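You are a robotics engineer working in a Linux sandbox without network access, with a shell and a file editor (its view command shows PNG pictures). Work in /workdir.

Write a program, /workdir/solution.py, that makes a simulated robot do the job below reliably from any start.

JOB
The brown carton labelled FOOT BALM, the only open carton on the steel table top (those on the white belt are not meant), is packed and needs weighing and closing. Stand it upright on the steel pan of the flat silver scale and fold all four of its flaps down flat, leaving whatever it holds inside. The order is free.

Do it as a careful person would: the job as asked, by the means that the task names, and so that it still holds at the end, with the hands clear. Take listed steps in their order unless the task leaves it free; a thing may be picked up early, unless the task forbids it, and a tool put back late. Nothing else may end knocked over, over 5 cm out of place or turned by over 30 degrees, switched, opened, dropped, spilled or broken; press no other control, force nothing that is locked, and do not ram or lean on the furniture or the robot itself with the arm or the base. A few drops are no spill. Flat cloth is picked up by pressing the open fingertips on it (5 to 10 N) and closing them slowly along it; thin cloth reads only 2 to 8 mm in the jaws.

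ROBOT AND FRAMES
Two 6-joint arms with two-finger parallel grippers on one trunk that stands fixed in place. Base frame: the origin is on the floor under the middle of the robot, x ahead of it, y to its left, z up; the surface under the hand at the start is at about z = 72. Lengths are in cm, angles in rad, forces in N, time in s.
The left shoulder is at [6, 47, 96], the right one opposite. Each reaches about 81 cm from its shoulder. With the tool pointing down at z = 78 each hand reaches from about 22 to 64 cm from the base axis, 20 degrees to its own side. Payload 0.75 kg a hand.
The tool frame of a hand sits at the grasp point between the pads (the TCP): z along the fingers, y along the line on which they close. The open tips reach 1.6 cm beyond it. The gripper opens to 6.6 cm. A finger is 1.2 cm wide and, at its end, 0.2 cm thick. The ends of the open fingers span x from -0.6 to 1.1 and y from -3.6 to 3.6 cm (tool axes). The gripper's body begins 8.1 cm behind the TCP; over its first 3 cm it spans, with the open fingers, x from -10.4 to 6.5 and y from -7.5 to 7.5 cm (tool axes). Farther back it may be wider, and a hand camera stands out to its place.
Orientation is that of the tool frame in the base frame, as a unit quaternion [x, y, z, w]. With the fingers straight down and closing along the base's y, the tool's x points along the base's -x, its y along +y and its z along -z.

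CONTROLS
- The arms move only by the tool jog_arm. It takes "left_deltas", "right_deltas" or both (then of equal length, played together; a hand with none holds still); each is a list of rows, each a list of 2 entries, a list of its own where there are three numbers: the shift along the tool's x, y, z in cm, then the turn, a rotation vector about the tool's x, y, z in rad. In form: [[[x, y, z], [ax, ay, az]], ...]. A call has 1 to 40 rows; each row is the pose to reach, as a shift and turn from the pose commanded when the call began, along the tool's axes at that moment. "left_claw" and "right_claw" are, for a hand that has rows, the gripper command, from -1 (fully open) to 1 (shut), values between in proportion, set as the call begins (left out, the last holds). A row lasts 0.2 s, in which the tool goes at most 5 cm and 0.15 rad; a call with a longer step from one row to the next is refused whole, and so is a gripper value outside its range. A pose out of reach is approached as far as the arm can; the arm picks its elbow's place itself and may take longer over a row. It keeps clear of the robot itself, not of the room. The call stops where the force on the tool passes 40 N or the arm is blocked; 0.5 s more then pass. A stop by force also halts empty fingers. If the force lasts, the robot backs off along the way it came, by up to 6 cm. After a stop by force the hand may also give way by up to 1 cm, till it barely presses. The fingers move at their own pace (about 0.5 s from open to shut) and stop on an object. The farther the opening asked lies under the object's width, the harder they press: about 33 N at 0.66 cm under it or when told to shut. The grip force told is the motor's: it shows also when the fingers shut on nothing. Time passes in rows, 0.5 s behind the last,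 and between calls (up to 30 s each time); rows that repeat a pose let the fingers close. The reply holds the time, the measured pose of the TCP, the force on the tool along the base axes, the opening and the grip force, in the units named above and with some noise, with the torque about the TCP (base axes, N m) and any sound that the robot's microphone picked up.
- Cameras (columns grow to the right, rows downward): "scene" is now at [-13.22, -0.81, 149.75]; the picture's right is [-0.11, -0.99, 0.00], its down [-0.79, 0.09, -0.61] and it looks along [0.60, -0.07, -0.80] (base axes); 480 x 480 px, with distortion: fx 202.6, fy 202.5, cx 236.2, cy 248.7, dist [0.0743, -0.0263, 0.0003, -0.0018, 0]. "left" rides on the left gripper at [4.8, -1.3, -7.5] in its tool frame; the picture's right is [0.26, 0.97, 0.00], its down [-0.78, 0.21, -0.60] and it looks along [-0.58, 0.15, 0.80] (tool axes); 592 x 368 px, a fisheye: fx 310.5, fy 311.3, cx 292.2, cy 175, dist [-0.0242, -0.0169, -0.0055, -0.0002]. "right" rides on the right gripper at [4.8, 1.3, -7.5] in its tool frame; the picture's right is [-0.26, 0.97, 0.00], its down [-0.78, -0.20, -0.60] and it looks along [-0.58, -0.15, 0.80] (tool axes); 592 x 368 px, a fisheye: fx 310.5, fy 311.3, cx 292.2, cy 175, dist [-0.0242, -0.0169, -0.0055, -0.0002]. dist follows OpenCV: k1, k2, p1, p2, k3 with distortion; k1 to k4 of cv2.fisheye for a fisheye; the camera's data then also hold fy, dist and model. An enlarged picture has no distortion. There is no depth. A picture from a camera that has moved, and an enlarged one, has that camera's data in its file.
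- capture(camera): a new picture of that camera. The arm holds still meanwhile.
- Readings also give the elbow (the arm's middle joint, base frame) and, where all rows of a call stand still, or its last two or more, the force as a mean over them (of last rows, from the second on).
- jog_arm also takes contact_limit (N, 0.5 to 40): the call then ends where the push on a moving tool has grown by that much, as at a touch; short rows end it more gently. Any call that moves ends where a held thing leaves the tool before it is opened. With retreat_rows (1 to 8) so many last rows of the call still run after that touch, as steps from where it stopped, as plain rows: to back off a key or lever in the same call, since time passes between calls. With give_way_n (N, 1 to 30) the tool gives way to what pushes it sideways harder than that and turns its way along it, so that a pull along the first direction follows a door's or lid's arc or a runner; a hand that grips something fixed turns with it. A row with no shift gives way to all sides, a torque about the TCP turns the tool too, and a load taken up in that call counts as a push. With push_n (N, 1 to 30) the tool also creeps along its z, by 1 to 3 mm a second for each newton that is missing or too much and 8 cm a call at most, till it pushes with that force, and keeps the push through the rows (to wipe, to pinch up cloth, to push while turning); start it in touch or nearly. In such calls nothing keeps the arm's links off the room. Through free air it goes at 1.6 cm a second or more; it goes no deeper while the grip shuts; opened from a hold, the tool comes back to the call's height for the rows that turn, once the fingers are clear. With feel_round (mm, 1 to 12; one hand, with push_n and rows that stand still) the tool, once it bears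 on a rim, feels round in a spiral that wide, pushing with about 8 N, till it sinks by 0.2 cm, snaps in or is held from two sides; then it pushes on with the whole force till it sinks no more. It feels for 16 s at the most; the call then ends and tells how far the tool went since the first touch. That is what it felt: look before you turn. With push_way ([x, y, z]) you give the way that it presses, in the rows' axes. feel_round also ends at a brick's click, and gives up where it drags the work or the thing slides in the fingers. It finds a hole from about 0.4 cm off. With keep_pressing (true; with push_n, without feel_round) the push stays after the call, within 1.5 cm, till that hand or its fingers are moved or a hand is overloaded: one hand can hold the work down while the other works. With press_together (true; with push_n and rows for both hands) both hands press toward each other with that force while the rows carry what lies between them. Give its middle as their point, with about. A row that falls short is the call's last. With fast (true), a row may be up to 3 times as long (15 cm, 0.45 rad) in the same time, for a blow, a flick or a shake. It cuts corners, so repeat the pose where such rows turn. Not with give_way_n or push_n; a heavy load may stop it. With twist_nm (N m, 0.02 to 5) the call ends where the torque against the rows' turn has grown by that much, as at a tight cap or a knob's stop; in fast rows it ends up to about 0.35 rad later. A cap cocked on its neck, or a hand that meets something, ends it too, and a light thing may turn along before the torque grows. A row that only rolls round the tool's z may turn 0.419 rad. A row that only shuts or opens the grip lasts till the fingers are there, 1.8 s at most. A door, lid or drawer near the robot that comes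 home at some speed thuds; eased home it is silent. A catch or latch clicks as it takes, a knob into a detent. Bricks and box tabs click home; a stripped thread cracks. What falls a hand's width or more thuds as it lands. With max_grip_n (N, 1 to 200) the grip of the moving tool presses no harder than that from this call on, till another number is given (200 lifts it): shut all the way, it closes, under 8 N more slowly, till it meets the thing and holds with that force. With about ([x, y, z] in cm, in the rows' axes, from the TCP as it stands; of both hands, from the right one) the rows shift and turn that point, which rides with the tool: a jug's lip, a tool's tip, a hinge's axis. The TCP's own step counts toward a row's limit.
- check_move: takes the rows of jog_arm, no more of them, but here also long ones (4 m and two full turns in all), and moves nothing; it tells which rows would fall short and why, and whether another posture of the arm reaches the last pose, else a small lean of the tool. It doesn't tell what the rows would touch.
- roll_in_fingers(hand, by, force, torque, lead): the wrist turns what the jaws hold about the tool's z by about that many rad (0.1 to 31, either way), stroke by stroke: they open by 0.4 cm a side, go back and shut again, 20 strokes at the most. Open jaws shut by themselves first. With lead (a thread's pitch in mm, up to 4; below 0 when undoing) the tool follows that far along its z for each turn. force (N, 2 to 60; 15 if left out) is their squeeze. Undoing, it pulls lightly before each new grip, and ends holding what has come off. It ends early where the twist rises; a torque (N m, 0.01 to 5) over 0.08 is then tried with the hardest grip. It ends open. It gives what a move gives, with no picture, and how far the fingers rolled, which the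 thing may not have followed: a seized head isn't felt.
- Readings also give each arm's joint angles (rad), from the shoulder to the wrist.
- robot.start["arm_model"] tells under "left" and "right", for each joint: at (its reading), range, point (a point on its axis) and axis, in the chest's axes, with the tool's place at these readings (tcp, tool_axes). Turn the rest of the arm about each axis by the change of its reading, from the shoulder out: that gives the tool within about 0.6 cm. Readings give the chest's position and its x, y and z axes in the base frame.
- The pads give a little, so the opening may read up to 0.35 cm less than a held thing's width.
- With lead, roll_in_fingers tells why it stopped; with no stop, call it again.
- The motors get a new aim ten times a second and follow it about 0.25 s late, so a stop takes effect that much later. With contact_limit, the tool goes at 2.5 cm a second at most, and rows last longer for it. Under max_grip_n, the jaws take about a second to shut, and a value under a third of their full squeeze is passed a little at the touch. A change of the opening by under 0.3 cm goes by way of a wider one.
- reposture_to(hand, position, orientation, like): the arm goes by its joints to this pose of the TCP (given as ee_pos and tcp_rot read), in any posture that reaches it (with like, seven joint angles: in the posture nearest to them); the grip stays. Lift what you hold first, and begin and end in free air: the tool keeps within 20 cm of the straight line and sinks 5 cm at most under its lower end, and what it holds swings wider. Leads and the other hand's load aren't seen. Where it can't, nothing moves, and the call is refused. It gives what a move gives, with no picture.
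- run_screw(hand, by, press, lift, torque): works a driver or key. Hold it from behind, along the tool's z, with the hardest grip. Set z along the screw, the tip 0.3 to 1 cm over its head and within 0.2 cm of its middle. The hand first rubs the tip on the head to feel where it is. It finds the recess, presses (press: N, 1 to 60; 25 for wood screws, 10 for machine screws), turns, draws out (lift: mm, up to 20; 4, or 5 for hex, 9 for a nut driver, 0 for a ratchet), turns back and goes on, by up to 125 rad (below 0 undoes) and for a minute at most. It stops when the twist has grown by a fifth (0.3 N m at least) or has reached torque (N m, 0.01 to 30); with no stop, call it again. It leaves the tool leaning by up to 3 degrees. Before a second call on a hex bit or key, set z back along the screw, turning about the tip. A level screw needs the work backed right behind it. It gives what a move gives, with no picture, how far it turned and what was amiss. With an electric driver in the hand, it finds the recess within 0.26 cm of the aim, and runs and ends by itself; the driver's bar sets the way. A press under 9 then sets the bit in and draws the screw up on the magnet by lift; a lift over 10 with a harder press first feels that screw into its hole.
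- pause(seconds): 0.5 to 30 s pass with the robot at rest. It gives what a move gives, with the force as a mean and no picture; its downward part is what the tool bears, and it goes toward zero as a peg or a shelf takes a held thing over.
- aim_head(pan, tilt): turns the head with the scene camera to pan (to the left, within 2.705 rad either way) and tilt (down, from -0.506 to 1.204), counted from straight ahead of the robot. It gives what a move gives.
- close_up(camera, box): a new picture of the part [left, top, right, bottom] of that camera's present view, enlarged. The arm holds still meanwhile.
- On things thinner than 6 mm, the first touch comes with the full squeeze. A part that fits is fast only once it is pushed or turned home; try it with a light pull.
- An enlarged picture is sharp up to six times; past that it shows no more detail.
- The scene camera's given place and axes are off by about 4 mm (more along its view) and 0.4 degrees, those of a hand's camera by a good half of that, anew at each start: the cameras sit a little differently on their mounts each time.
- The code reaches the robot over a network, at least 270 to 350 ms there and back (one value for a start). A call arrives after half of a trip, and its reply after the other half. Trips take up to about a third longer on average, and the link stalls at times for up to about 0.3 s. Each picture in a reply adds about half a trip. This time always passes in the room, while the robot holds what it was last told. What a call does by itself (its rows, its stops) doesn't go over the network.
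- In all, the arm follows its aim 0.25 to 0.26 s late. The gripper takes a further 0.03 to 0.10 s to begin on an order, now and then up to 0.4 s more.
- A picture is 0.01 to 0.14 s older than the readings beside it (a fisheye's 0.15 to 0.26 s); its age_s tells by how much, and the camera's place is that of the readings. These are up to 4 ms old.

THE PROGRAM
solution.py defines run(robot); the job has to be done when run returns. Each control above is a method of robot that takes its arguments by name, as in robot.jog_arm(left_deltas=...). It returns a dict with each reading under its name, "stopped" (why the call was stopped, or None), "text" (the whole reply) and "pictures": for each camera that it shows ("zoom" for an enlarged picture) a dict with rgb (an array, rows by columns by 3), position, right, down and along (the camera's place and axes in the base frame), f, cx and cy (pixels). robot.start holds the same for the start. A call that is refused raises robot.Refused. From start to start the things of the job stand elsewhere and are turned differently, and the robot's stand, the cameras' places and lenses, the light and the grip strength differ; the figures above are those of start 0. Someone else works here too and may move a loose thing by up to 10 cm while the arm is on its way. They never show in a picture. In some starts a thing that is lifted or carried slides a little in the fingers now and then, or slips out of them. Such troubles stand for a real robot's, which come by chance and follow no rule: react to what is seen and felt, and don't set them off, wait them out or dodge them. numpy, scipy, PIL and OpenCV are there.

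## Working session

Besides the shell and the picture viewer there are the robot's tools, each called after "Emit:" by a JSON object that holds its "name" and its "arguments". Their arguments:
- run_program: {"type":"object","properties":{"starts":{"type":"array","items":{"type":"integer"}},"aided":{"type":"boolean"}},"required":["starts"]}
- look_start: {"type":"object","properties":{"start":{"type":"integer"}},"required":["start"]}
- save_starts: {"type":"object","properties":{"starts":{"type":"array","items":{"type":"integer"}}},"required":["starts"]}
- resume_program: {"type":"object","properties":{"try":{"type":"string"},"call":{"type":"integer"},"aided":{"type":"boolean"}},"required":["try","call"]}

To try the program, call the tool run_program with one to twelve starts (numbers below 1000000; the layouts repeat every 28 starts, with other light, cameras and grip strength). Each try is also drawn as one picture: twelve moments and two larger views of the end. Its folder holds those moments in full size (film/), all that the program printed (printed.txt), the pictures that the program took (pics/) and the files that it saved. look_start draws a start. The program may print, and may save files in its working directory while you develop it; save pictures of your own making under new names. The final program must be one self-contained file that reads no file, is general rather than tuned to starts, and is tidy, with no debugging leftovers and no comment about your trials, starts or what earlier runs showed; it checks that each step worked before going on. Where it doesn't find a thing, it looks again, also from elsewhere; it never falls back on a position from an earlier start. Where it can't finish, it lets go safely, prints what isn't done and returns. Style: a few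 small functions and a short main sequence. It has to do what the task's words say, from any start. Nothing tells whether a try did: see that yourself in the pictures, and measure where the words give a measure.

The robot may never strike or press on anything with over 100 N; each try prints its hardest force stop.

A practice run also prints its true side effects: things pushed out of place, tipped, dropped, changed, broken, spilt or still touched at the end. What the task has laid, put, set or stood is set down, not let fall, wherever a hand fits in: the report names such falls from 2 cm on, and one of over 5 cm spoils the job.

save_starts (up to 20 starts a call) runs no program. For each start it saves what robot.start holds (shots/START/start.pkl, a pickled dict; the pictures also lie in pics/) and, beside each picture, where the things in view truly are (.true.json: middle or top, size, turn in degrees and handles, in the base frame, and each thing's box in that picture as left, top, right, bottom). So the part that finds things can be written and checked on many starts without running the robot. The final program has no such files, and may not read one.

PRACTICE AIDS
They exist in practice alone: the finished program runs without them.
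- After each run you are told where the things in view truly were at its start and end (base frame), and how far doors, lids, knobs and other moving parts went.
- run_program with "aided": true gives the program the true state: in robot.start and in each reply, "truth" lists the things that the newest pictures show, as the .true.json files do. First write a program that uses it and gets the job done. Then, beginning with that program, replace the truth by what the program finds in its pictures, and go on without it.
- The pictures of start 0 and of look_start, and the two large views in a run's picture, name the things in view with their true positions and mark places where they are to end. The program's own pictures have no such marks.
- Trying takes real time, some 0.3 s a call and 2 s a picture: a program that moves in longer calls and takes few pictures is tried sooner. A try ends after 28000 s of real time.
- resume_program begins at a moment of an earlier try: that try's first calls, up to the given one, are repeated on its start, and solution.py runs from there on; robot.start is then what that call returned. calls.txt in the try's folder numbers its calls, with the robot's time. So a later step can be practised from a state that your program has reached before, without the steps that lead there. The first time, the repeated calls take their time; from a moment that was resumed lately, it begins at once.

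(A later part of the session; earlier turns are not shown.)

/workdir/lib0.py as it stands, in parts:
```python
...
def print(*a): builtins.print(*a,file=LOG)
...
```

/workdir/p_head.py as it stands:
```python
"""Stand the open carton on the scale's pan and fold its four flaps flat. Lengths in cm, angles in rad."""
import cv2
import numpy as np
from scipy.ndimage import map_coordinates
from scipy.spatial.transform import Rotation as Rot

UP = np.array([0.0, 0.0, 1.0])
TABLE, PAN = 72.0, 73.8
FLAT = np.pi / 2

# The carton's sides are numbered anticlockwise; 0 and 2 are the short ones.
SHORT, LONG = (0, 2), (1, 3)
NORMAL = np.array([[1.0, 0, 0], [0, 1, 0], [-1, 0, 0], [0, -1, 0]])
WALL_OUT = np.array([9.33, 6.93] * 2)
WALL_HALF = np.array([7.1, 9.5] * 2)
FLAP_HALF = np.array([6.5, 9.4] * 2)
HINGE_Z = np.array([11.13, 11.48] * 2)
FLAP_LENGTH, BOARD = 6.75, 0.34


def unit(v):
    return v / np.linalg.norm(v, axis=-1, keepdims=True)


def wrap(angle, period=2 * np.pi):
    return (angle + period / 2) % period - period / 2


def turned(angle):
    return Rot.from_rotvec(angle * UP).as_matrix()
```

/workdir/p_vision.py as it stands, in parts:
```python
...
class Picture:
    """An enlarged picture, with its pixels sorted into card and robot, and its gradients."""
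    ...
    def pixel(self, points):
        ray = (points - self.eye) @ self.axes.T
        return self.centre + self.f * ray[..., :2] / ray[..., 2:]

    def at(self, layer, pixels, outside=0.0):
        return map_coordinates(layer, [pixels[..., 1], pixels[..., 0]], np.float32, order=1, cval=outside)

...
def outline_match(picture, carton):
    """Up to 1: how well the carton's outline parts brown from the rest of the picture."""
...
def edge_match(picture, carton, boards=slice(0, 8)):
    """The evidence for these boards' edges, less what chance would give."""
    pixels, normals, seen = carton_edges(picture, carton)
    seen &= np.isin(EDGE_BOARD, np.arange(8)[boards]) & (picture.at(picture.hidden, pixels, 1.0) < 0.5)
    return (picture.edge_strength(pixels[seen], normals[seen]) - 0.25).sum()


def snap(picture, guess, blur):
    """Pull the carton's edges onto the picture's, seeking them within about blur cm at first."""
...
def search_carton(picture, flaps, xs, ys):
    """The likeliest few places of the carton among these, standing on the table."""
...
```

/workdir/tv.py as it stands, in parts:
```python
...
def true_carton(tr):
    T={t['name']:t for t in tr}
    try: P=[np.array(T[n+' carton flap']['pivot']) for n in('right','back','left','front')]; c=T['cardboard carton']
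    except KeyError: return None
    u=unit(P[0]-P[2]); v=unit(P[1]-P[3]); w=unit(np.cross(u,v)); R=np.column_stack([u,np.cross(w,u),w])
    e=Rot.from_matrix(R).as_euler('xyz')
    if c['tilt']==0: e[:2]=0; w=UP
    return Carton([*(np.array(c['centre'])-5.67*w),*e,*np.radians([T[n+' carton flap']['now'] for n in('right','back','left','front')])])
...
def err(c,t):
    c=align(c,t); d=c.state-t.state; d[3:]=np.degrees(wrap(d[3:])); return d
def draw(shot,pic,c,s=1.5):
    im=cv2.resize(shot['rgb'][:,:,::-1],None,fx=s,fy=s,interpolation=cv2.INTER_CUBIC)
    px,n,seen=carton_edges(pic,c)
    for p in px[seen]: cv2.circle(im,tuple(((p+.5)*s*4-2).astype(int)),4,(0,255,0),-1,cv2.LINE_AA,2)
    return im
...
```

```bash
cd /workdir && cat tv.py && cat lib0.py && cat e2.py && cat kin.py
```

```text
exec(open('p_head.py').read()+open('p_vision.py').read())
import pickle,glob,sys,time
np.set_printoptions(precision=2, suppress=True, linewidth=200)
def true_carton(tr):
    T={t['name']:t for t in tr}
    try: P=[np.array(T[n+' carton flap']['pivot']) for n in('right','back','left','front')]; c=T['cardboard carton']
    except KeyError: return None
    u=unit(P[0]-P[2]); v=unit(P[1]-P[3]); w=unit(np.cross(u,v)); R=np.column_stack([u,np.cross(w,u),w])
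    e=Rot.from_matrix(R).as_euler('xyz')
    if c['tilt']==0: e[:2]=0; w=UP
    return Carton([*(np.array(c['centre'])-5.67*w),*e,*np.radians([T[n+' carton flap']['now'] for n in('right','back','left','front')])])
def align(c,t):
    if abs(wrap(c.yaw-t.yaw))>np.pi/2:
        R=c.rot@turned(np.pi); return Carton([*c.pos,*Rot.from_matrix(R).as_euler('xyz'),*np.roll(c.flaps,2)])
    return c
def err(c,t):
    c=align(c,t); d=c.state-t.state; d[3:]=np.degrees(wrap(d[3:])); return d
def draw(shot,pic,c,s=1.5):
    im=cv2.resize(shot['rgb'][:,:,::-1],None,fx=s,fy=s,interpolation=cv2.INTER_CUBIC)
    px,n,seen=carton_edges(pic,c)
    for p in px[seen]: cv2.circle(im,tuple(((p+.5)*s*4-2).astype(int)),4,(0,255,0),-1,cv2.LINE_AA,2)
    return im
if __name__=='__main__':
  ims=[]
  for f in sorted(glob.glob('runs/006_start7/d*.pkl'))[2:]:
    d=pickle.load(open(f,'rb')); t=true_carton(d['truth'])
    if t is None: continue
    pic=Picture(d['pic']); t0=time.time(); c=snap(pic,t,1.2)
    print(d['tag'].ljust(14),err(c,t).round(1),'%.0f %.2f'%(edge_match(pic,c),outline_match(pic,c)),'%.2fs'%(time.time()-t0))
    ims.append(draw(d['pic'],pic,c,1.3))
  ims=[ims[i] for i in(0,5,-9,-5,-4,-2)]
  cv2.imwrite('v/b.png',np.vstack([np.hstack(ims[:3]),np.hstack(ims[3:])]))
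import numpy as np, time
from scipy.spatial.transform import Rotation as Rot
np.set_printoptions(precision=2, suppress=True, linewidth=200)
import pickle,builtins
LOG=open('log.txt','w',buffering=1)
def print(*a): builtins.print(*a,file=LOG)
REC=[]
UP=np.array([0,0,1.])
def unit(v):
    v=np.asarray(v,float); return v/np.linalg.norm(v)
def frame(x,z=-UP):
    z=unit(z); x=np.asarray(x,float); x=unit(x-z*(x@z)); return np.column_stack([x,np.cross(z,x),z])
class Arm:
    def __init__(s,robot,side):
        s.robot,s.side=robot,side; s.last=robot.start; s.sync()
    def meas(s):
        return np.array(s.last[s.side+'_ee_pos']), Rot.from_quat(s.last[s.side+'_tcp_rot']).as_matrix()
    def sync(s): s.p,s.R=s.meas()
    def jump(s,p,R):
        s.last=s.robot.reposture_to(hand=s.side,position=list(map(float,p)),orientation=Rot.from_matrix(R).as_quat().tolist())
        s.p,s.R=np.array(p,float),R; s.log('jump')
    def log(s,n):
        p,R=s.meas(); l=s.last; k=s.side
        print(f"[{l['time_s']}] {k} {n} cmd {s.p} err {p-s.p} rerr {np.degrees(Rot.from_matrix(R@s.R.T).as_rotvec())} F {l[k+'_ft_force']} open {l[k+'_opening']} gf {l[k+'_finger_force']} stop {l['stopped']}", [x for x in l['text'].split('\n') if not x.startswith(('left','right','chest','head','time'))])
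    def go(s,*way,claw=None,step=3.,turn=.12,hold=0,name='go',**kw):
        pts=[];p0,R0=s.p,s.R
        for w in way:
            p1,R1=w if isinstance(w,tuple) else (w,R0)
            p1=np.array(p1,float); rv=Rot.from_matrix(R0.T@R1).as_rotvec()
            n=int(np.ceil(max(np.linalg.norm(p1-p0)/step,np.linalg.norm(rv)/turn,1e-6)))
            pts+=[(p0+(p1-p0)*k/n,R0@Rot.from_rotvec(rv*k/n).as_matrix()) for k in range(1,n+1)]
            p0,R0=p1,R1
        pts+=[(p0,R0)]*hold
        for i in range(0,len(pts),40):
            c=pts[i:i+40]
            rows=[[(s.R.T@(p-s.p)).tolist(),Rot.from_matrix(s.R.T@R).as_rotvec().tolist()] for p,R in c]
            a={s.side+'_deltas':rows,**kw}
            if claw is not None: a[s.side+'_claw']=claw
            before=s.last; start=(s.p,s.R); s.last=s.robot.jog_arm(**a); s.p,s.R=c[-1]; s.log(name)
            REC.append(dict(side=s.side,name=name,path=[start]+c,before={k:v for k,v in before.items() if k not in('pictures','truth')},after={k:v for k,v in s.last.items() if k not in('pictures','truth')})); pickle.dump((s.robot.start['arm_model'],REC),open('rec.pkl','wb'))
            if s.last['stopped']: s.sync(); return False
        return True
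def truth(robot,n='',box=None,cam='scene'):
    r=robot.close_up(camera=cam,box=box) if box else robot.capture(camera=cam)
    T={}
    for t in r['truth']: T.setdefault(t['name'],t)
    c=T.get('cardboard carton')
    if c: print('TRUTH',n,c['centre'],'yaw',c['yaw'],'tilt',c['tilt'],'foot',c['foot_top_z'],[T.get(k+' carton flap',{}).get('now') for k in('left','right','front','back')])
    return T
import cv2, pickle
SH={'left':np.array([6,47,96.]),'right':np.array([6,-47,96.])}
PARK={'left':[28,42,106],'right':[28,-45,106]}
def project(cam,P):
    d=np.atleast_2d(P)-cam['position']; z=d@cam['along']; x=d@cam['right']/z; y=d@cam['down']/z
    if 'dist' in cam:
        k1,k2,p1,p2,k3=cam['dist']; r2=x*x+y*y; g=1+k1*r2+k2*r2*r2; x,y=x*g,y*g
    return np.column_stack([cam['cx']+cam['f']*x,cam['cy']+cam['f']*y])
class Eye:
    def __init__(s,robot):
        s.robot=robot; robot.aim_head(pan=-0.1,tilt=0.95); s.cam=robot.capture(camera='scene')['pictures']['scene']; s.n=0; s.T={}; s.arms=[]
    def zoom(s,P,span,tag):
        u,v=project(s.cam,P)[0]; h=span/2*s.cam['f']/((P-s.cam['position'])@s.cam['along'])
        r=s.robot.close_up(camera='scene',box=[int(u-h),int(v-h),int(u-h)+int(2*h),int(v-h)+int(2*h)])
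        for t in r['truth']: s.T[t['name']]=t
        pickle.dump(dict(pic=r['pictures']['zoom'],truth=r['truth'],tag=tag,tcp={a.side:a.meas() for a in s.arms}),open(f'd{s.n:02d}_{tag}.pkl','wb')); s.n+=1
        c=s.T['cardboard carton']
        print('TRUTH',tag,c['centre'],'yaw',c['yaw'],'tilt',c['tilt'],'foot',c['foot_top_z'],[s.T.get(k+' carton flap',{}).get('now') for k in('left','right','front','back')],'pan',s.T.get('check scale pan',{}).get('top'))
        return s.T
    def carton(s,tag):
        return s.zoom(np.array(s.T['cardboard carton']['centre'])+[0,0,3],42,tag)
def rz(a): return Rot.from_rotvec([0,0,a]).as_matrix()
def wrap(a,p=2*np.pi): return (a+p/2)%p-p/2
def walls(T):
    c=np.array(T['cardboard carton']['centre'])
    return c,[(np.array(T[n+' carton flap']['pivot']),T[n+' carton flap']['now']) for n in('front','back')]
def reach(side,p): return np.linalg.norm(p+20*UP-SH[side])
def carry(a,eye,goal,yaws,floor):
    for k in range(4):
        c,ws=walls(eye.T); pv,ang=min(ws,key=lambda w:reach(a.side,w[0]))
        n=unit((pv-c)*[1,1,0]); na=np.arctan2(n[1],n[0])
        turn=min((wrap(y-na) for y in yaws),key=abs)
        back=(SH[a.side]-(pv+goal)/2); ax=np.cross(UP,n); ax=ax if (rz(turn/2)@ax)@back>0 else -ax
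        R=frame(ax); over=np.array([*(pv+n*.4)[:2],96.])
        a.go([*a.p[:2],max(a.p[2],99)],(over+[0,0,1],R),over,claw=-.6,name='over',step=4,turn=.15)
        c0=c; c,_=walls(eye.carton('over'))
        if np.linalg.norm(c-c0)<1: break
        print('MOVED')
    a.go([*over[:2],pv[2]+2],step=2,name='down')
    a.go([*pv[:2],pv[2]-1.3],step=.5,name='deep',contact_limit=6)
    a.go(hold=4,claw=1,name='shut'); eye.carton('shut')
    p0,_=a.meas(); off=(pv-c)*[1,1,0]
    want=p0[2]+4.0
    a.go(a.p+[0,0,5.5],step=1,name='lift')
    a.go(a.p+[0,0,want-a.meas()[0][2]],step=.5,name='lift2'); eye.carton('lifted')
    mid=np.array([np.clip(c[0],34,max(goal[0],34)),c[1],0]); g=np.array([*goal[:2],0])
    legs=[(mid,0)]+[(mid+(g-mid)*f,turn*f) for f in(1/3,2/3,1)]
    for q,t in legs:
        z=a.p[2]+want-a.meas()[0][2]
        if not a.go((q+rz(t)@off+z*UP,rz(t)@R),step=1.5,turn=.08,name='carry'): break
        eye.carton('carry')
    a.go([*a.p[:2],p0[2]+floor-72+1.2],step=.7,name='lower')
    a.go([*a.p[:2],p0[2]+floor-72-.3],step=.3,name='set',contact_limit=6); eye.carton('set')
    a.go(hold=3,claw=-.3,name='open')
    a.go([*a.p[:2],100],step=2,name='up')
def fold(a,eye,name,upto,r=4.8):
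    T=eye.T; f=T[name+' carton flap']; c=np.array(T['cardboard carton']['centre']); pv=np.array(f['pivot'])
    inn=unit((c-pv)*[1,1,0]); x=inn if inn@(SH['right']-c)>0 else -inn
    R=frame(x)
    def at(deg):
        t=np.radians(deg); d=inn*np.sin(t)+UP*np.cos(t); n=-inn*np.cos(t)+UP*np.sin(t)
        return pv+r*d+0.2*n+1.6*UP-inn*0.7*max(np.cos(t),0)+UP*1.2*max(np.cos(t),0)
    st=min(f['now'],60)-25
    p=at(st)
    a.go([*a.p[:2],98],([*p[:2],98],R),claw=1,name='over',step=4,turn=.15)
    a.go(p,*[at(d) for d in np.arange(st+10,upto-2,7)],at(upto),name='arc')
    if name in('left','right'):
        goal=pv[2]+1.5
        for k in range(5):
            d=a.meas()[0][2]-goal
            if d<.08: break
            a.go(a.p-UP*(d*.7 if d>.4 else d),step=.3,name='creep')
    else:
        a.go(a.p-UP*1.5,step=.3,name='press',contact_limit=7)
    a.go([*a.p[:2],98],name='up')
    eye.carton('fold_%s_%d'%(name,upto))
def run(robot):
    L,A=Arm(robot,'left'),Arm(robot,'right')
    for a in (L,A): a.jump(PARK[a.side],frame([-1,0,0]))
    eye=Eye(robot); eye.arms=[L,A]
    T=eye.zoom(np.array([42,-2,76.]),105,'wide')
    pan=np.array(T['check scale pan']['top']); eye.zoom(pan-[1.8,0,0],50,'scale'); eye.carton('start')
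    for k in range(5):
        c,ws=walls(eye.T); pan=np.array(eye.T['check scale pan']['top'])
        if np.linalg.norm((c-pan)[:2])<1.5: break
        if min(reach('right',w[0]) for w in ws)<56:
            carry(A,eye,pan,[0,np.pi],73.8)
        else:
            carry(L,eye,np.array([33,max(pan[1]+21,0),72]),[np.pi/2],72)
            L.go((PARK['left'],frame([-1,0,0])),step=4,turn=.15,name='park')
        eye.carton('free')
    fold(A,eye,'left',78); fold(A,eye,'right',78)
    fold(A,eye,'front',78); fold(A,eye,'back',78)
    A.go((PARK['right'],frame([-1,0,0])),step=4,turn=.15,name='park'); eye.carton('end')
import numpy as np, pickle, glob
from scipy.spatial.transform import Rotation as Rot
np.set_printoptions(precision=2, suppress=True, linewidth=200)
J=[0,1,3,4,5,6]
def fk(m,q):
    R=np.eye(3);t=np.array([0,0,96.]);cols=[]
    for j in J:
        ax,pt=np.array(m['axis'][j]),np.array(m['point'][j]); ax=ax/np.linalg.norm(ax)
        cols.append((R@ax,R@pt+t))
        Q=Rot.from_rotvec(ax*(q[j]-m['at'][j])).as_matrix()
        t=t+R@(pt-Q@pt);R=R@Q
    p=R@np.array(m['tcp'])+t
    return p,R@np.array(m['tool_axes']).T,np.array([[*np.cross(a,p-o),*a] for a,o in cols]).T
def ik(m,q,p,R,n=8):
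    q=np.array(q,float)
    for _ in range(n):
        p0,R0,Jc=fk(m,q)
        q[J]+=np.clip(np.linalg.solve(Jc,np.r_[p-p0,Rot.from_matrix(R@R0.T).as_rotvec()]),-.3,.3)
    return q
if __name__=='__main__':
  for run in sorted(glob.glob('runs/006*'))[:1]:
    M,REC=pickle.load(open(run+'/rec.pkl','rb'))
    for r in REC:
        k=r['side'];m=M[k];a=r['after']
        if a['stopped']: continue
        q=np.array(a[k+'_joint angles']); p,R,_=fk(m,q)
        qm=ik(m,q,np.array(a[k+'_ee_pos']),Rot.from_quat(a[k+'_tcp_rot']).as_matrix())
        qc=ik(m,q,*r['path'][-1]); qp=ik(m,q,*r['path'][max(0,len(r['path'])-4)])
        print(k[0],r['name'].ljust(6),'fk',np.round(np.linalg.norm(p-a[k+'_ee_pos']),2),'dq',((qc-qp)[J]*1000).round(),'lag',((qc-qm)[J]*1000).round(), 'r %.0f'%np.hypot(p[0]-6,abs(p[1]-(47 if k=='left' else -47))))
```

```bash
cd /workdir && ls runs shots | head -80; ls shots/0 shots/0/pics; cat cat.py; cat topv.py; python3 -c "
import pickle
d=pickle.load(open('runs/006_start7/d00_wide.pkl','rb'))
for t in d['truth']: print(t)
print({k:v for k,v in d['pic'].items() if k!='rgb'})
"
```

```text
runs:
003_start2
004_start2
005_start0
005_start1
005_start3
005_start4
005_start5
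005_start6
006_start10
006_start11
006_start12
006_start7
006_start8
006_start9
007_start0
007_start1

shots:
0
1
10
11
12
13
14
15
16
17
18
19
2
20
21
22
23
24
25
26
27
28
29
3
30
31
32
33
34
35
36
37
38
39
4
5
6
7
8
9
shots/0:
pics
start.pkl

shots/0/pics:
000_left.json
000_left.png
000_left.true.json
000_right.json
000_right.png
000_right.true.json
000_scene.json
000_scene.png
000_scene.true.json
import cv2,numpy as np,sys
# usage: cat.py out ncols scale files...
out,nc,sc=sys.argv[1],int(sys.argv[2]),float(sys.argv[3])
ims=[]
for f in sys.argv[4:]:
    im=cv2.imread(f); im=cv2.resize(im,None,fx=sc,fy=sc,interpolation=cv2.INTER_AREA if sc<1 else cv2.INTER_CUBIC)
    cv2.putText(im,f.split('/')[-1][:-4],(4,14),0,.45,(0,0,255),1);ims.append(im)
h=max(i.shape[0] for i in ims);w=max(i.shape[1] for i in ims)
ims=[np.pad(i,((0,h-i.shape[0]),(0,w-i.shape[1]),(0,0))) for i in ims]
while len(ims)%nc: ims.append(ims[0]*0)
cv2.imwrite(out,np.vstack([np.hstack(ims[k:k+nc]) for k in range(0,len(ims),nc)]))
import json,pickle,glob,cv2,numpy as np
ims=[]
for f in sorted(glob.glob('runs/00[56]*/d01_scale.pkl')):
    d=pickle.load(open(f,'rb'));c=d['pic'];T={t['name']:t for t in d['truth']}
    s=np.array([t for t in json.load(open('shots/%s/pics/000_scene.true.json'%f.split('start')[1].split('/')[0]))['things'] if t['name']=='check scale'][0]['centre'])
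    X,Y=np.meshgrid(s[0]+np.arange(20,-20,-.1),s[1]+np.arange(20,-20,-.1),indexing='ij')
    P=np.stack([X,Y,X*0+73.8],-1)-c['position'];z=P@c['along']
    im=cv2.remap(c['rgb'][:,:,::-1],(c['cx']+c['f']*(P@c['right'])/z).astype('f4'),(c['cy']+c['f']*(P@c['down'])/z).astype('f4'),cv2.INTER_CUBIC)
    for a in(-1,1):
        for b in(-1,1): cv2.drawMarker(im,(200+110*a,200+130*b),(0,0,255),0,8)
    ims.append(im)
cv2.imwrite('v/b.png',np.vstack([np.hstack(ims[k:k+4]) for k in range(0,12,4)]))
{'name': 'cardboard carton', 'centre': [36.0, 17.1, 77.7], 'size': [19.0, 14.2, 11.3], 'yaw': 156.0, 'tilt': 0, 'foot_top_z': [72.0, 83.3]}
{'name': 'check scale pan', 'top': [39.8, -17.0, 73.8], 'size': [19.6, 18.0], 'yaw': -90.0}
{'name': 'left carton flap', 'centre': [44.6, 13.4, 86.5], 'handles': [[44.6, 13.4, 88.6]], 'moves': 'turns', 'axis': [-0.4, -0.92, 0.0], 'pivot': [44.6, 13.4, 83.1], 'now': 0.0, 'shut_open': [90.0, 0.0]}
{'name': 'right carton flap', 'centre': [27.1, 21.0, 86.5], 'handles': [[26.8, 21.1, 88.6]], 'moves': 'turns', 'axis': [0.4, 0.92, 0.0], 'pivot': [27.4, 20.8, 83.1], 'now': -7.0, 'shut_open': [90.0, 0.0]}
{'name': 'front carton flap', 'centre': [39.0, 24.0, 86.8], 'handles': [[39.2, 24.3, 88.9]], 'moves': 'turns', 'axis': [0.92, -0.4, 0.0], 'pivot': [38.8, 23.5, 83.5], 'now': -10.0, 'shut_open': [90.0, 0.0]}
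{'name': 'back carton flap', 'centre': [33.1, 10.5, 86.8], 'handles': [[33.1, 10.4, 89.0]], 'moves': 'turns', 'axis': [-0.92, 0.4, 0.0], 'pivot': [33.2, 10.7, 83.5], 'now': -4.0, 'shut_open': [90.0, 0.0]}
{'name': 'rubber stamp', 'centre': [42.0, -58.0, 75.9], 'size': [6.2, 3.2, 7.8], 'yaw': -85.0, 'tilt': 0, 'foot_top_z': [72.0, 79.8], 'handles': [[42.0, -58.0, 78.1]]}
{'name': 'lot card', 'centre': [28.5, -61.0, 72.1], 'size': [12.7, 7.6, 0.2], 'yaw': -90.0, 'tilt': 0, 'foot_top_z': [72.0, 72.2]}
{'name': 'check scale tare button', 'centre': [28.1, -24.1, 73.9], 'handles': [[28.1, -24.1, 74.1]], 'moves': 'slides', 'axis': [0.0, 0.0, -1.0], 'now': -0.0, 'shut_open': [0.0, 0.2]}
{'name': 'foot balm tube', 'centre': [36.1, 20.4, 73.6], 'size': [5.6, 3.7, 15.7], 'yaw': -114.0, 'tilt': 83, 'foot_top_z': [70.8, 76.4]}
{'name': 'tube cap', 'centre': [28.6, 16.9, 74.5], 'size': [3.4, 3.4, 2.2], 'yaw': 66.0, 'tilt': 83, 'foot_top_z': [72.7, 76.4]}
{'name': 'carton belt button', 'centre': [58.0, -49.5, 79.1], 'handles': [[58.0, -49.5, 79.6]], 'moves': 'slides', 'axis': [0.0, 0.0, -1.0], 'now': -0.0, 'shut_open': [0.0, 0.4]}
{'name': 'tray belt button', 'centre': [58.0, -55.5, 79.1], 'handles': [[58.0, -55.5, 79.6]], 'moves': 'slides', 'axis': [0.0, 0.0, -1.0], 'now': -0.0, 'shut_open': [0.0, 0.4]}
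{'name': 'tube cap', 'centre': [43.4, 17.3, 74.5], 'size': [3.4, 3.4, 2.2], 'yaw': -114.0, 'tilt': 83, 'foot_top_z': [72.7, 76.4]}
{'name': 'ink pad', 'centre': [41.0, -69.5, 72.8], 'size': [11.0, 14.4, 1.6], 'yaw': -90.0, 'tilt': 0, 'foot_top_z': [72.0, 73.6]}
{'name': 'foot balm tube', 'centre': [35.9, 13.8, 73.6], 'size': [5.6, 3.7, 15.7], 'yaw': 66.0, 'tilt': 83, 'foot_top_z': [70.8, 76.4]}
{'position': array([-13.38,  -0.72, 149.55]), 'right': array([-0.0977, -0.9952,  0.    ]), 'down': array([-0.8083,  0.0793, -0.5834]), 'along': array([ 0.5807, -0.057 , -0.8122]), 'f': 428.9, 'cx': 257.5, 'cy': 248.9, 'age_s': 0.037}
```

View /workdir/v/b.png

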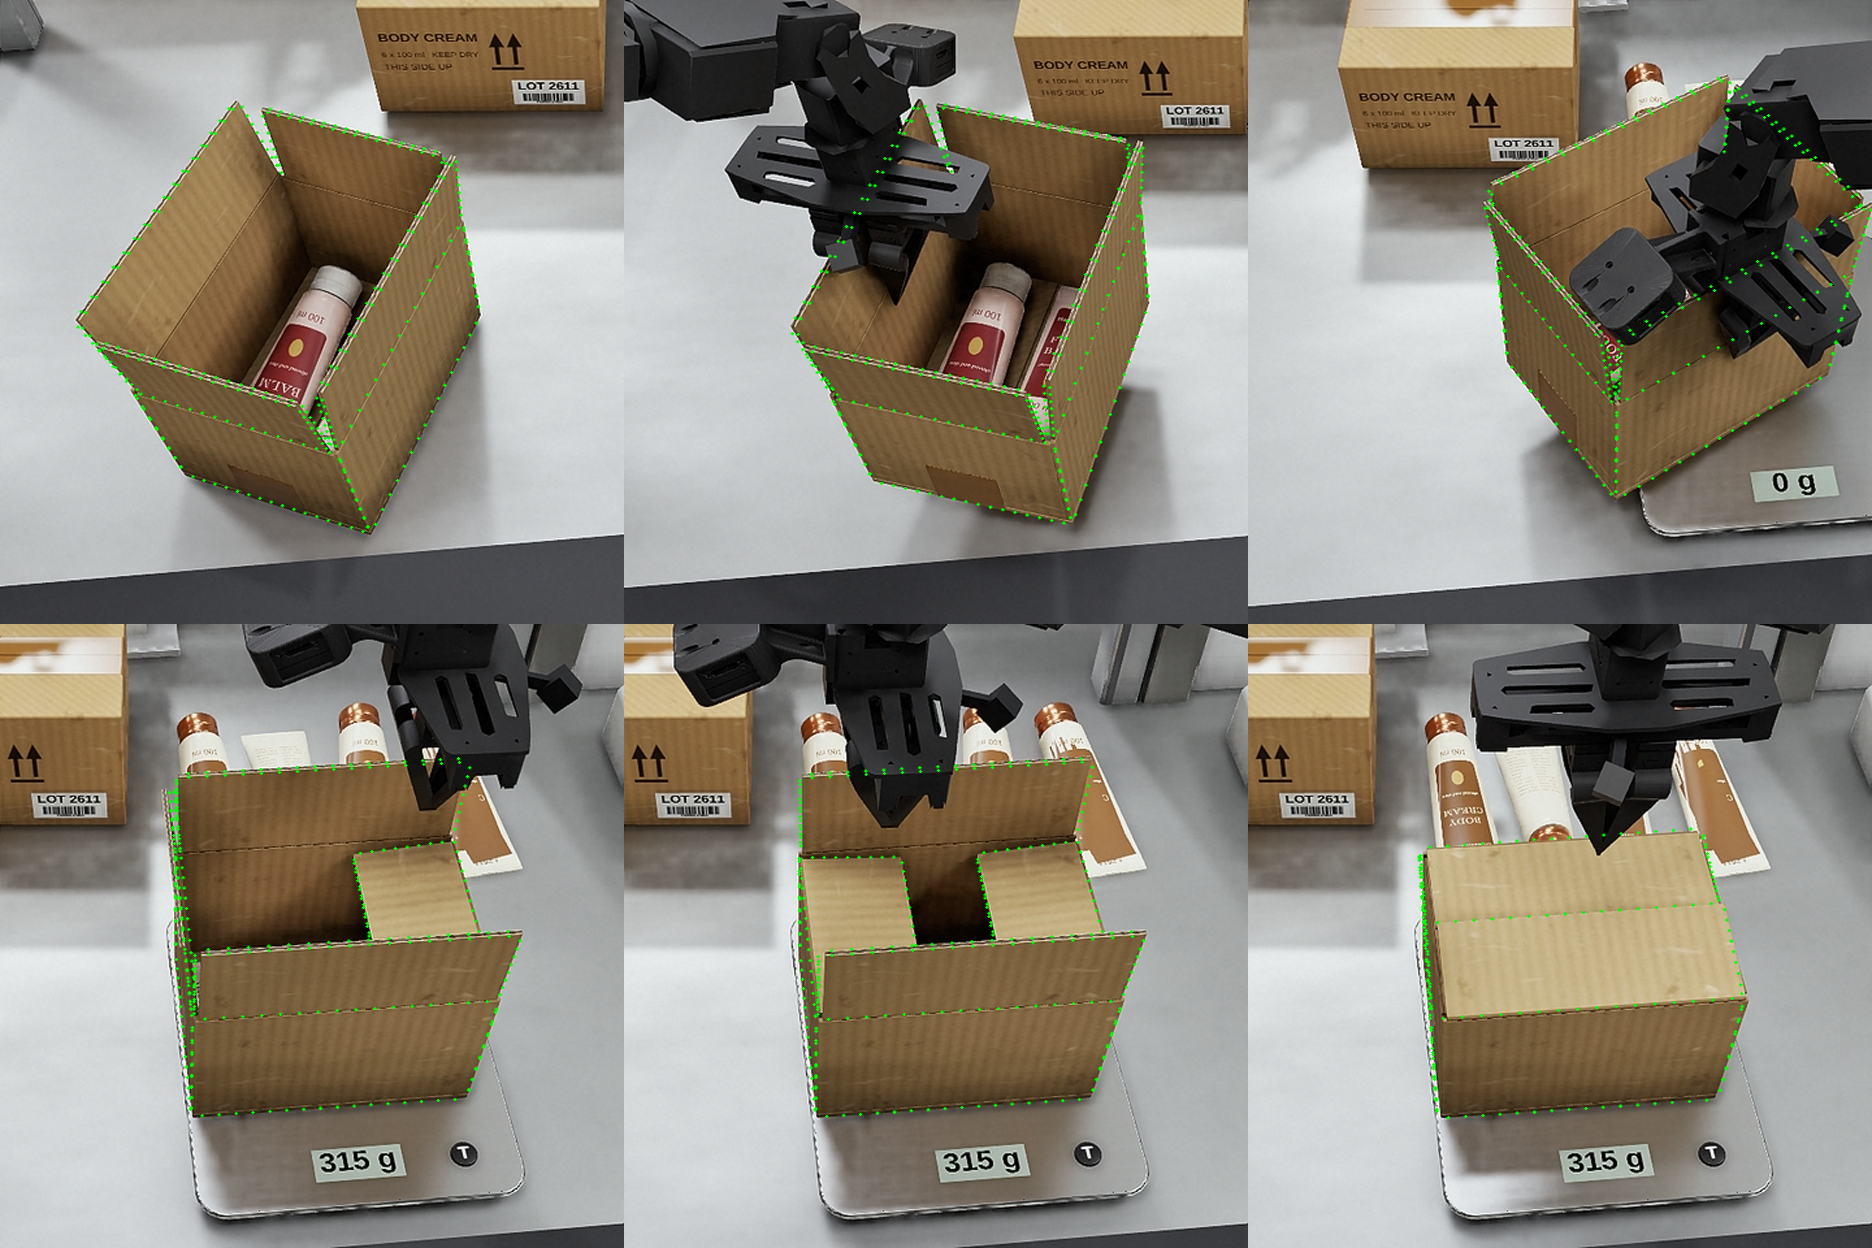

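```bash
cd /workdir && cat > t1.py <<'E'
from tv import *
ims=[]
for f in sorted(glob.glob('runs/00[56]*/d00_wide.pkl')):
    d=pickle.load(open(f,'rb')); t=true_carton(d['truth'])
    t0=time.time(); pic=Picture(d['pic'])
    cs=search_carton(pic,np.radians([-4,-7,-4,-7]),np.arange(24,62,1.5),np.arange(-40,38,1.5))
    t1=time.time()
    cs=[snap(pic,c,1.5) for c in cs]
    print(f,'%.1f %.1f'%(t1-t0,time.time()-t1))
    for c in cs: print('   ',err(c,t).round(1),'%.0f %.2f'%(edge_match(pic,c),outline_match(pic,c)))
    ims.append(draw(d['pic'],pic,max(cs,key=lambda c:edge_match(pic,c)),1))
cv2.imwrite('v/b.png',np.vstack([np.hstack(ims[k:k+4]) for k in range(0,12,4)]))
E
python3 t1.py
```

```text
runs/005_start0/d00_wide.pkl 2.9 0.8
    [ 0.7  0.8 -0.1 -0.2 -0.1  0.  -1.9 -0.4  0.8  0.2] 131 0.83
    [ -2.5   1.1   1.7  -0.3   2.7 -33.    6.9   8.9 -14.6  -2.8] 23 0.62
    [ -1.3   0.1   1.1  -0.5  -2.9 -62.8  -2.1  -2.1  -4.3  -0.2] 28 0.63
    [  0.    0.7   0.7  -3.7   0.    1.8  -1.2 -39.9   2.   -4.6] 91 0.75
    [  0.2   1.8   1.1   0.8  -1.5  81.2   6.7 -15.4  22.6 -10.5] 40 0.57
runs/005_start1/d00_wide.pkl 3.0 0.7
    [-0.2  0.2 -0.4  0.4  0.5 -0.3  1.  -2.8 -0.8  2. ] 129 0.86
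    [-0.2  0.1 -0.3  0.4  0.5 -0.2  1.  -2.8 -0.7  2. ] 129 0.86
    [-2.  -0.7  1.4  0.3 -0.4 56.5 -1.1 -1.9 -2.2  6.3] 28 0.66
    [ -0.2  -1.6   1.3  -3.1   0.1 -64.2  16.1   0.9  -2.8   3.5] -2 0.65
    [  2.2  -0.2   0.4   2.6  -0.1 -81.6  35.8 -10.2  -6.1 -10.8] 53 0.64
runs/005_start3/d00_wide.pkl 2.1 0.8
    [ 0.6 -0.6  0.7 -0.3 -0.2  0.7 -1.1  4.3 -2.  -2. ] 112 0.78
    [-7.4 -0.   0.5 -0.9 -0.9  1.3 19.1 -5.8 20.1 -5.1] 29 0.52
    [-1.9  3.6  1.2  2.5 -1.3 40.2  7.6  1.5 -3.  13.7] -10 0.37
    [ 1.1 -0.6  0.5  0.7  0.  -0.1 -2.8  1.5 -0.8 -0.5] 123 0.77
    [  1.6   1.7  -0.3   2.1  -3.  -87.9  24.8   0.1   8.4 -11.6] 88 0.58
runs/005_start4/d00_wide.pkl 3.0 0.7
    [ 0.6 -0.2  0.1 -0.4 -0.1 -0.3  2.7  1.  -2.7 -1.1] 125 0.75
    [ 5.7  1.3  1.4 -0.7 -2.4  5.  -5.  10.  -5.9  1.7] 48 0.58
    [ 22.5  -0.9   0.8   0.9  -1.5   0.3  -0.6 -22.8 -19.   15.5] 69 0.62
    [13.8  1.2 -0.3  1.1 -0.2 13.3 16.1 -0.3 -5.9 -1.6] 60 0.55
    [ 0.6 -0.3  0.2 -0.6 -0.1 -0.5  3.1  1.1 -2.6 -1.1] 125 0.75
runs/005_start5/d00_wide.pkl 2.9 0.7
    [-0.  -0.1  0.2  0.2  1.5  1.9  8.   1.1 -1.9 -1.9] 139 0.82
    [  0.2  -0.2   1.1   1.4  -0.5  73.5  15.   -1.6  -2.8 -10.7] 14 0.67
    [  0.6  -2.6   2.2  -1.1  -0.6 -86.2   8.3   3.5  -9.9 -30.2] 75 0.80
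    [  5.7  -3.8   0.1  -0.4   1.4 -85.6 -12.5   4.1  11.5 -11.7] 77 0.69
    [ 14.8  -5.2   1.3  -1.2  -0.4 -82.5   6.4   8.2  -2.9 -19.2] 62 0.71
runs/005_start6/d00_wide.pkl 2.7 0.7
    [ -4.4  -0.4   2.    0.7  -1.  -86.   -5.9  -6.1 -22.1 -20.9] 46 0.75
    [ 0.7 -0.1 -0.2 -0.1  1.  -0.7  0.9 -2.4  0.3  3.8] 109 0.84
    [ -2.1  -2.3   1.3   1.1   0.2  83.5 -20.6  -3.   -7.1  -8.6] 37 0.77
    [ -1.2   0.4   1.    4.    1.5 -69.8  14.4  -5.9   1.   10.8] 25 0.75
    [ 0.4 -0.3  0.6  1.3  1.8 -1.8  2.9  6.3  1.8  9.2] 91 0.83
runs/006_start10/d00_wide.pkl 3.0 0.7
    [ 0.3  0.7 -0.3  0.3  0.2 -0.5  0.6  0.1 -0.5  0.3] 138 0.87
    [ -0.6  -1.3   1.8   0.4  -1.4 -28.1   1.8  -1.7 -10.7   1.9] 25 0.65
    [ -5.4  -0.9   1.6  -3.1  -2.3  81.5 -11.   -3.3 -19.2  -6.1] 53 0.55
    [-1.3 -2.5  0.5 -2.8 -0.9 40.1  4.1 -5.1  5.3 13.5] -18 0.66
    [  1.    0.5  -0.3  -1.1   1.  -62.8  -0.3  -6.7  -3.    7.5] 3 0.68
runs/006_start11/d00_wide.pkl 2.7 0.7
    [-0.6 -1.1  0.1 -1.  -0.3  0.4  6.8  4.5 -3.4 -2.4] 123 0.78
    [-0.5 -1.1  0.  -0.9 -0.4  0.2  6.3  4.1 -2.8 -2.4] 128 0.79
    [  1.2  -0.2   0.2   1.4   1.  -76.7  -3.9  -3.4  15.5 -14.3] 25 0.49
    [-3.4  2.2  0.4 -0.2  0.3 53.7  4.1 -5.   2.1 21.5] 0 0.44
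    [  1.8   0.3  -0.8   0.6   1.7 -88.5   8.1  -7.7  25.7 -21.2] 90 0.51
runs/006_start12/d00_wide.pkl 3.3 0.9
    [ 0.5 -1.3 -0.6  0.1 -0.1  0.1  1.3  1.7 -1.2 -0.5] 116 0.85
    [  0.9  -6.2   0.8   0.8   0.   41.7   3.6 -21.8   2.9  11.3] 36 0.67
    [  1.9  -3.9   0.9   1.   -0.1 -48.9   4.9 -12.1 -11.3  -4.5] 32 0.68
    [ -3.6  -1.1   1.9  -0.9  -2.5 -22.7  -4.9  -5.3  -1.7  16.5] 28 0.66
    [  0.5  -0.9   1.2  -0.6  -0.  -84.9   4.7  -7.8  25.6 -16. ] 40 0.64
runs/006_start7/d00_wide.pkl 3.3 0.9
    [-0.3 -0.2 -0.1 -0.  -0.3 -0.6 -1.   0.7  0.9  0.4] 127 0.82
    [ -3.2  -0.1   1.6  -0.1   2.4 -30.9   5.1   4.1 -10.    1. ] 7 0.58
    [ -1.9  -1.1   1.1  -0.6  -2.4 -63.3  -2.4  -9.5  -3.1  -5.2] 20 0.59
    [ -2.1  -0.4   0.8  -0.8  -0.6  21.1   5.1 -28.6  -4.4   6.9] -3 0.61
    [ -1.1   1.    1.3   0.9  -0.9  81.1  10.4 -17.8  23.   -6.6] 36 0.56
runs/006_start8/d00_wide.pkl 3.4 0.8
    [-0.9  0.9  0.8  1.5 -1.4 -2.1 -0.8  2.7  0.6  0.6] 124 0.82
    [ -5.2   2.4   1.   -1.5  -1.1  87.6  -6.    5.3  -8.1 -15.1] 74 0.71
    [ -3.2  -2.2   1.7  -0.5   1.2  72.3   7.6 -26.7  11.    7.6] 13 0.70
    [-0.8  1.   0.6  1.4 -1.1 -1.6 -1.3  1.9  0.6  0.6] 133 0.82
    [  2.2  -0.2   0.2   0.8  -0.7 -46.3   2.3   1.   -2.8  10.7] -7 0.65
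runs/006_start9/d00_wide.pkl 3.2 0.9
    [ 1.1 -0.1  0.3  0.2  0.9 -0.1 -1.3  1.6  1.7 -1.7] 120 0.77
    [ 17.9   0.1   0.9   0.5  -1.5 -39.    8.7  -4.7   5.8   3.6] 16 0.50
    [ 1.2 -0.   0.3  0.2  1.  -0.  -1.2  1.5  1.6 -1.7] 121 0.77
    [ 24.8  -1.    1.2  -0.9  -0.9 -32.7  -7.9  -1.7   3.8  -1.7] 12 0.53
    [ -0.6  -4.2   0.6  -2.9  -0.8 -41.2   1.4   7.6  -6.2  15.7] 15 0.44
```

```bash
cd /workdir && python3 topv.py && python3 cat.py v/c.png 4 1 runs/006_start{7,8,9,10,11,12}/pics/*zoom*.png 2>/dev/null; ls runs/006_start7/pics | head -5
```

```text
000_left.json
000_left.png
000_right.json
000_right.png
000_scene.json
```

View /workdir/v/b.png

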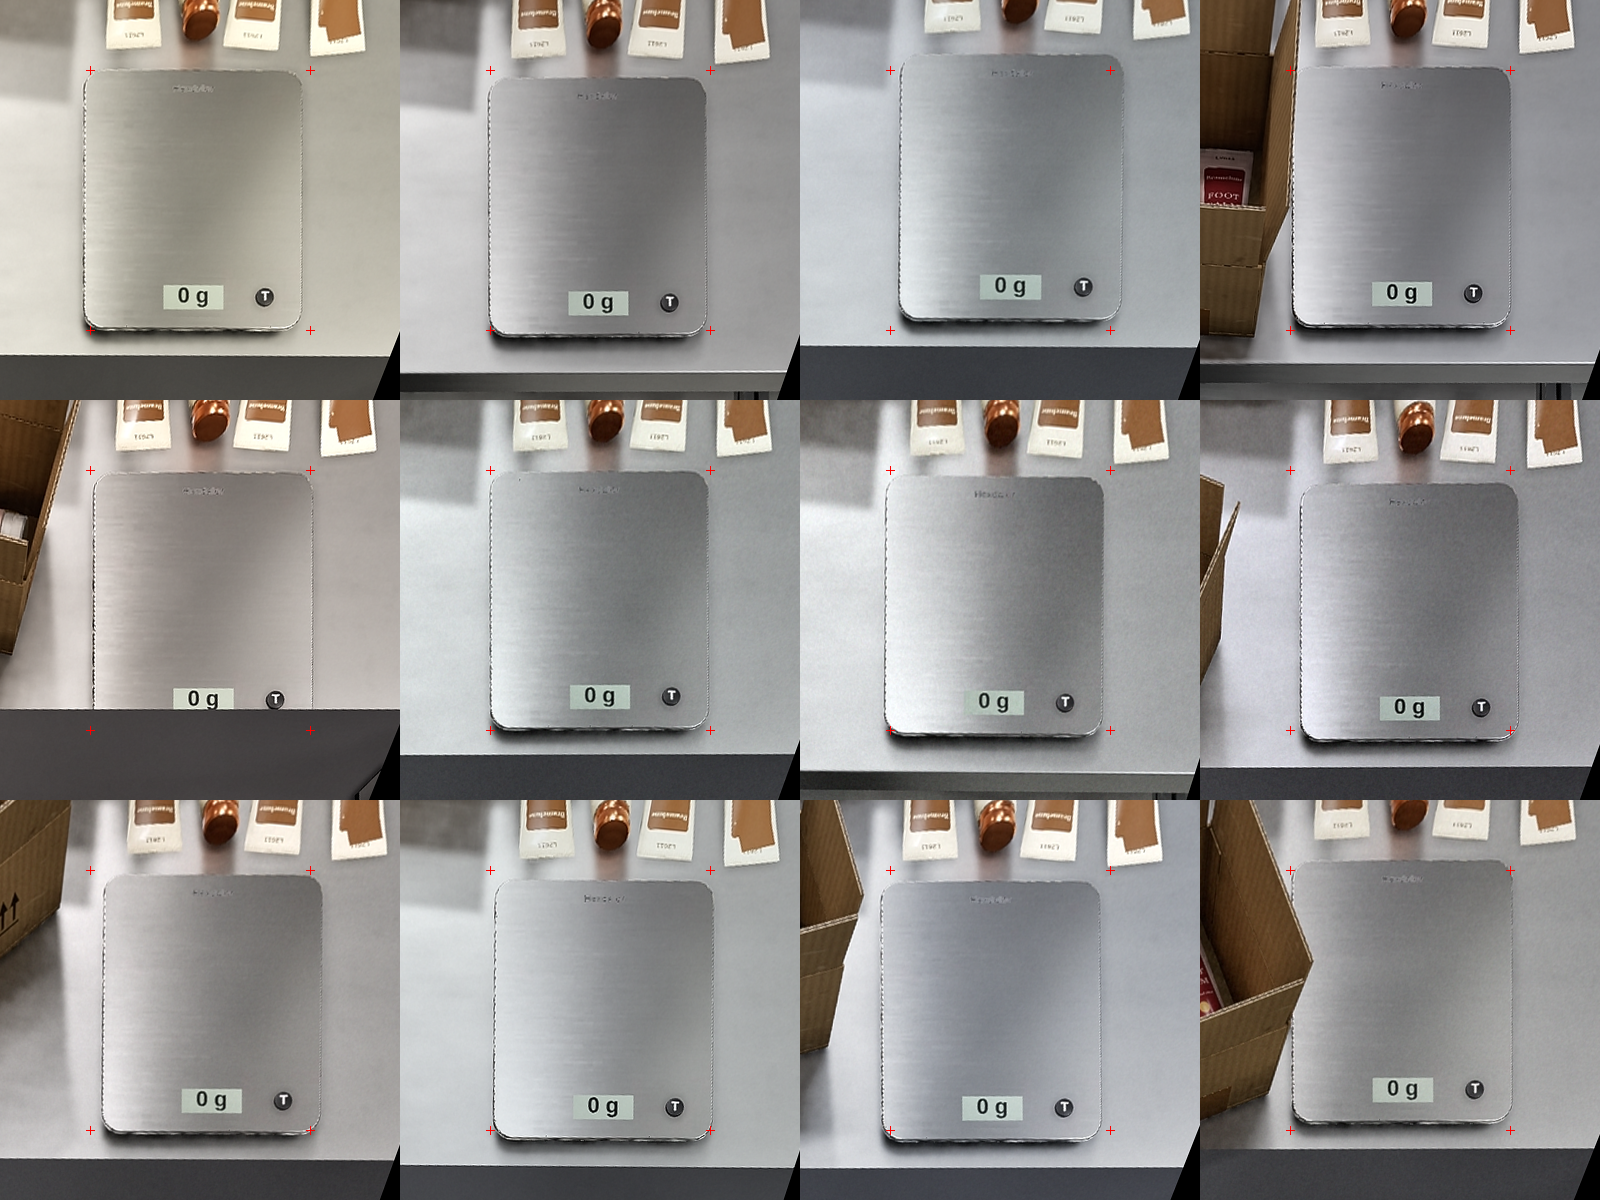

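```bash
cd /workdir && cat > p_scale.py <<'E'


def edge_field(light):
    """Edges as two layers that tell their direction, whichever side is the brighter."""
    dy, dx = np.gradient(cv2.GaussianBlur(light.astype(np.float32), (0, 0), 0.7))
    field = np.dstack([dx * dx - dy * dy, 2 * dx * dy]) / (dx * dx + dy * dy + 0.015 ** 2)[..., None]
    return cv2.GaussianBlur(field, (0, 0), 0.7)


def scale_pattern(yaw):
    """The edges of the scale's top, its display and its button, seen from above around the pan's middle."""
    x, y = np.tensordot(turned(-yaw)[:2, :2], np.mgrid[-90:91, -90:91] * CELL, 1)
    beyond = np.maximum(np.abs([x + 1.8, y]) - np.array([11.0, 9.0])[:, None, None], 0)
    display = np.maximum(abs(x + 11.7) - 1.2, abs(y) - 3)
    button = np.hypot(x + 11.7, y + 7.1) - 0.95
    parts = ((1, np.hypot(*beyond) - 1.9), (1.5, display), (3, button))
    field = sum(weight * edge_field(0.08 * np.clip(gap / CELL, -0.5, 0.5)) for weight, gap in parts)
    return field / np.linalg.norm(field, axis=2).sum()


def match_scale(picture, low, high, yaws):
    """The best match for the scale with its pan between these corners: score, middle of the pan, yaw."""
    x, y = np.mgrid[low[0] - 90 * CELL:high[0] + 90 * CELL:CELL, low[1] - 90 * CELL:high[1] + 90 * CELL:CELL]
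    plane = np.dstack([x, y, np.full(x.shape, PAN)])
    pixels = picture.pixel(plane)
    field = edge_field(picture.at(picture.light, pixels)) * picture.at(~picture.card, pixels)[..., None]
    scores = np.array([cv2.matchTemplate(field, scale_pattern(yaw), cv2.TM_CCORR) for yaw in yaws])
    turn, row, column = np.unravel_index(scores.argmax(), scores.shape)
    return scores.max(), plane[row + 90, column + 90], yaws[turn]
E
grep -q CELL p_head.py || sed -i 's/^FLAT = np.pi \/ 2/FLAT = np.pi \/ 2\nCELL = 0.2/' p_head.py
sed -i "1s/.*/exec(open('p_head.py').read()+open('p_vision.py').read()+open('p_scale.py').read())/" tv.py
cat > t2.py <<'E'
from tv import *
for run in sorted(glob.glob('runs/00[56]*')):
    fs=sorted(glob.glob(run+'/d*.pkl')); d=pickle.load(open(fs[0],'rb')); pan=np.array([t['top'] for t in d['truth'] if t['name']=='check scale pan'][0])
    t0=time.time(); pic=Picture(d['pic']); s,p,y=match_scale(pic,(25,-45),(60,30),np.radians(np.arange(-30,31,2.5))); t1=time.time()-t0
    s2=max(match_scale(pic,*b,np.radians(np.arange(-30,31,2.5)))[0] for b in(((25,p[1]+1.5),(60,30)),((25,-45),(60,p[1]-1.5)),((p[0]+1.5,-45),(60,30)),((25,-45),(p[0]-1.5,30))))
    out='%s %.2f (2nd %.2f) %s %.1f %.1fs'%(run[5:],s,s2,(p-pan)[:2],np.degrees(y),t1)
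    for f in (fs[1],[f for f in fs if 'set' in f][-1],fs[-1]):
        pic=Picture(pickle.load(open(f,'rb'))['pic']); s,q,y=match_scale(pic,p[:2]-12,p[:2]+12,np.radians(np.arange(-10,10.1,1)))
        out+=' | %.2f %s %.0f'%(s,(q-pan)[:2],np.degrees(y))
    print(out)
E
python3 t2.py
```

```text
005_start0 0.58 (2nd 0.34) [0.2 0.8] 0.0 2.2s | 0.65 [0.2 0.6] 0 | 0.44 [0.2 0.2] -2 | 0.48 [0.2 0.4] -1
005_start1 0.61 (2nd 0.42) [-0.4  0.2] 0.0 2.0s | 0.66 [-0.4  0.2] 0 | 0.49 [-0.4  0.2] 0 | 0.45 [-0.4  0.2] 0
005_start3 0.51 (2nd 0.34) [ 1.4 -1. ] 0.0 2.4s | 0.54 [ 1.2 -1.2] 0 | 0.49 [ 1.2 -1.2] 0 | 0.40 [-1.4 -0.2] 2
005_start4 0.66 (2nd 0.45) [ 0.6 -0.2] 0.0 2.3s | 0.66 [ 0.4 -0.2] 0 | 0.47 [ 0.6 -0.8] -2 | 0.44 [ 0.8 -0.6] -2
005_start5 0.39 (2nd 0.32) [ 0.  -0.2] 0.0 2.1s | 0.45 [ 0.  -0.4] 0 | 0.30 [ 0.2 -1. ] -2 | 0.29 [ 0.  -0.6] 0
005_start6 0.56 (2nd 0.37) [0.2 0. ] 0.0 2.1s | 0.64 [0.2 0. ] 0 | 0.49 [0.2 0. ] 0 | 0.48 [0.2 0.2] 1
006_start10 0.59 (2nd 0.42) [-0.4  0.6] 0.0 2.1s | 0.65 [-0.4  0.6] 0 | 0.50 [-0.4  0.6] 0 | 0.45 [-0.4  0.6] 0
006_start11 0.57 (2nd 0.37) [-1. -1.] 0.0 2.3s | 0.64 [-1. -1.] 0 | 0.51 [-1.  -0.8] 1 | 0.47 [-1.  -0.8] 1
006_start12 0.61 (2nd 0.37) [-0.2 -1.2] 0.0 2.4s | 0.67 [-0.2 -1.2] 0 | 0.47 [-0.2 -1.8] -2 | 0.44 [-0.2 -1.2] 0
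006_start7 0.55 (2nd 0.37) [-0.8 -0.4] 0.0 2.2s | 0.63 [-0.8 -0.4] 0 | 0.52 [-0.8 -0.4] 0 | 0.47 [-0.8 -0.4] 0
006_start8 0.56 (2nd 0.35) [-0.8  0.8] 0.0 2.2s | 0.63 [-1.   0.8] 0 | 0.51 [-0.8  0.2] -2 | 0.45 [-0.8  0.4] -2
006_start9 0.58 (2nd 0.34) [ 1.  -0.2] 0.0 2.1s | 0.61 [ 1.  -0.4] 0 | 0.45 [ 1.  -0.8] -2 | 0.47 [ 1.  -0.6] -1
```

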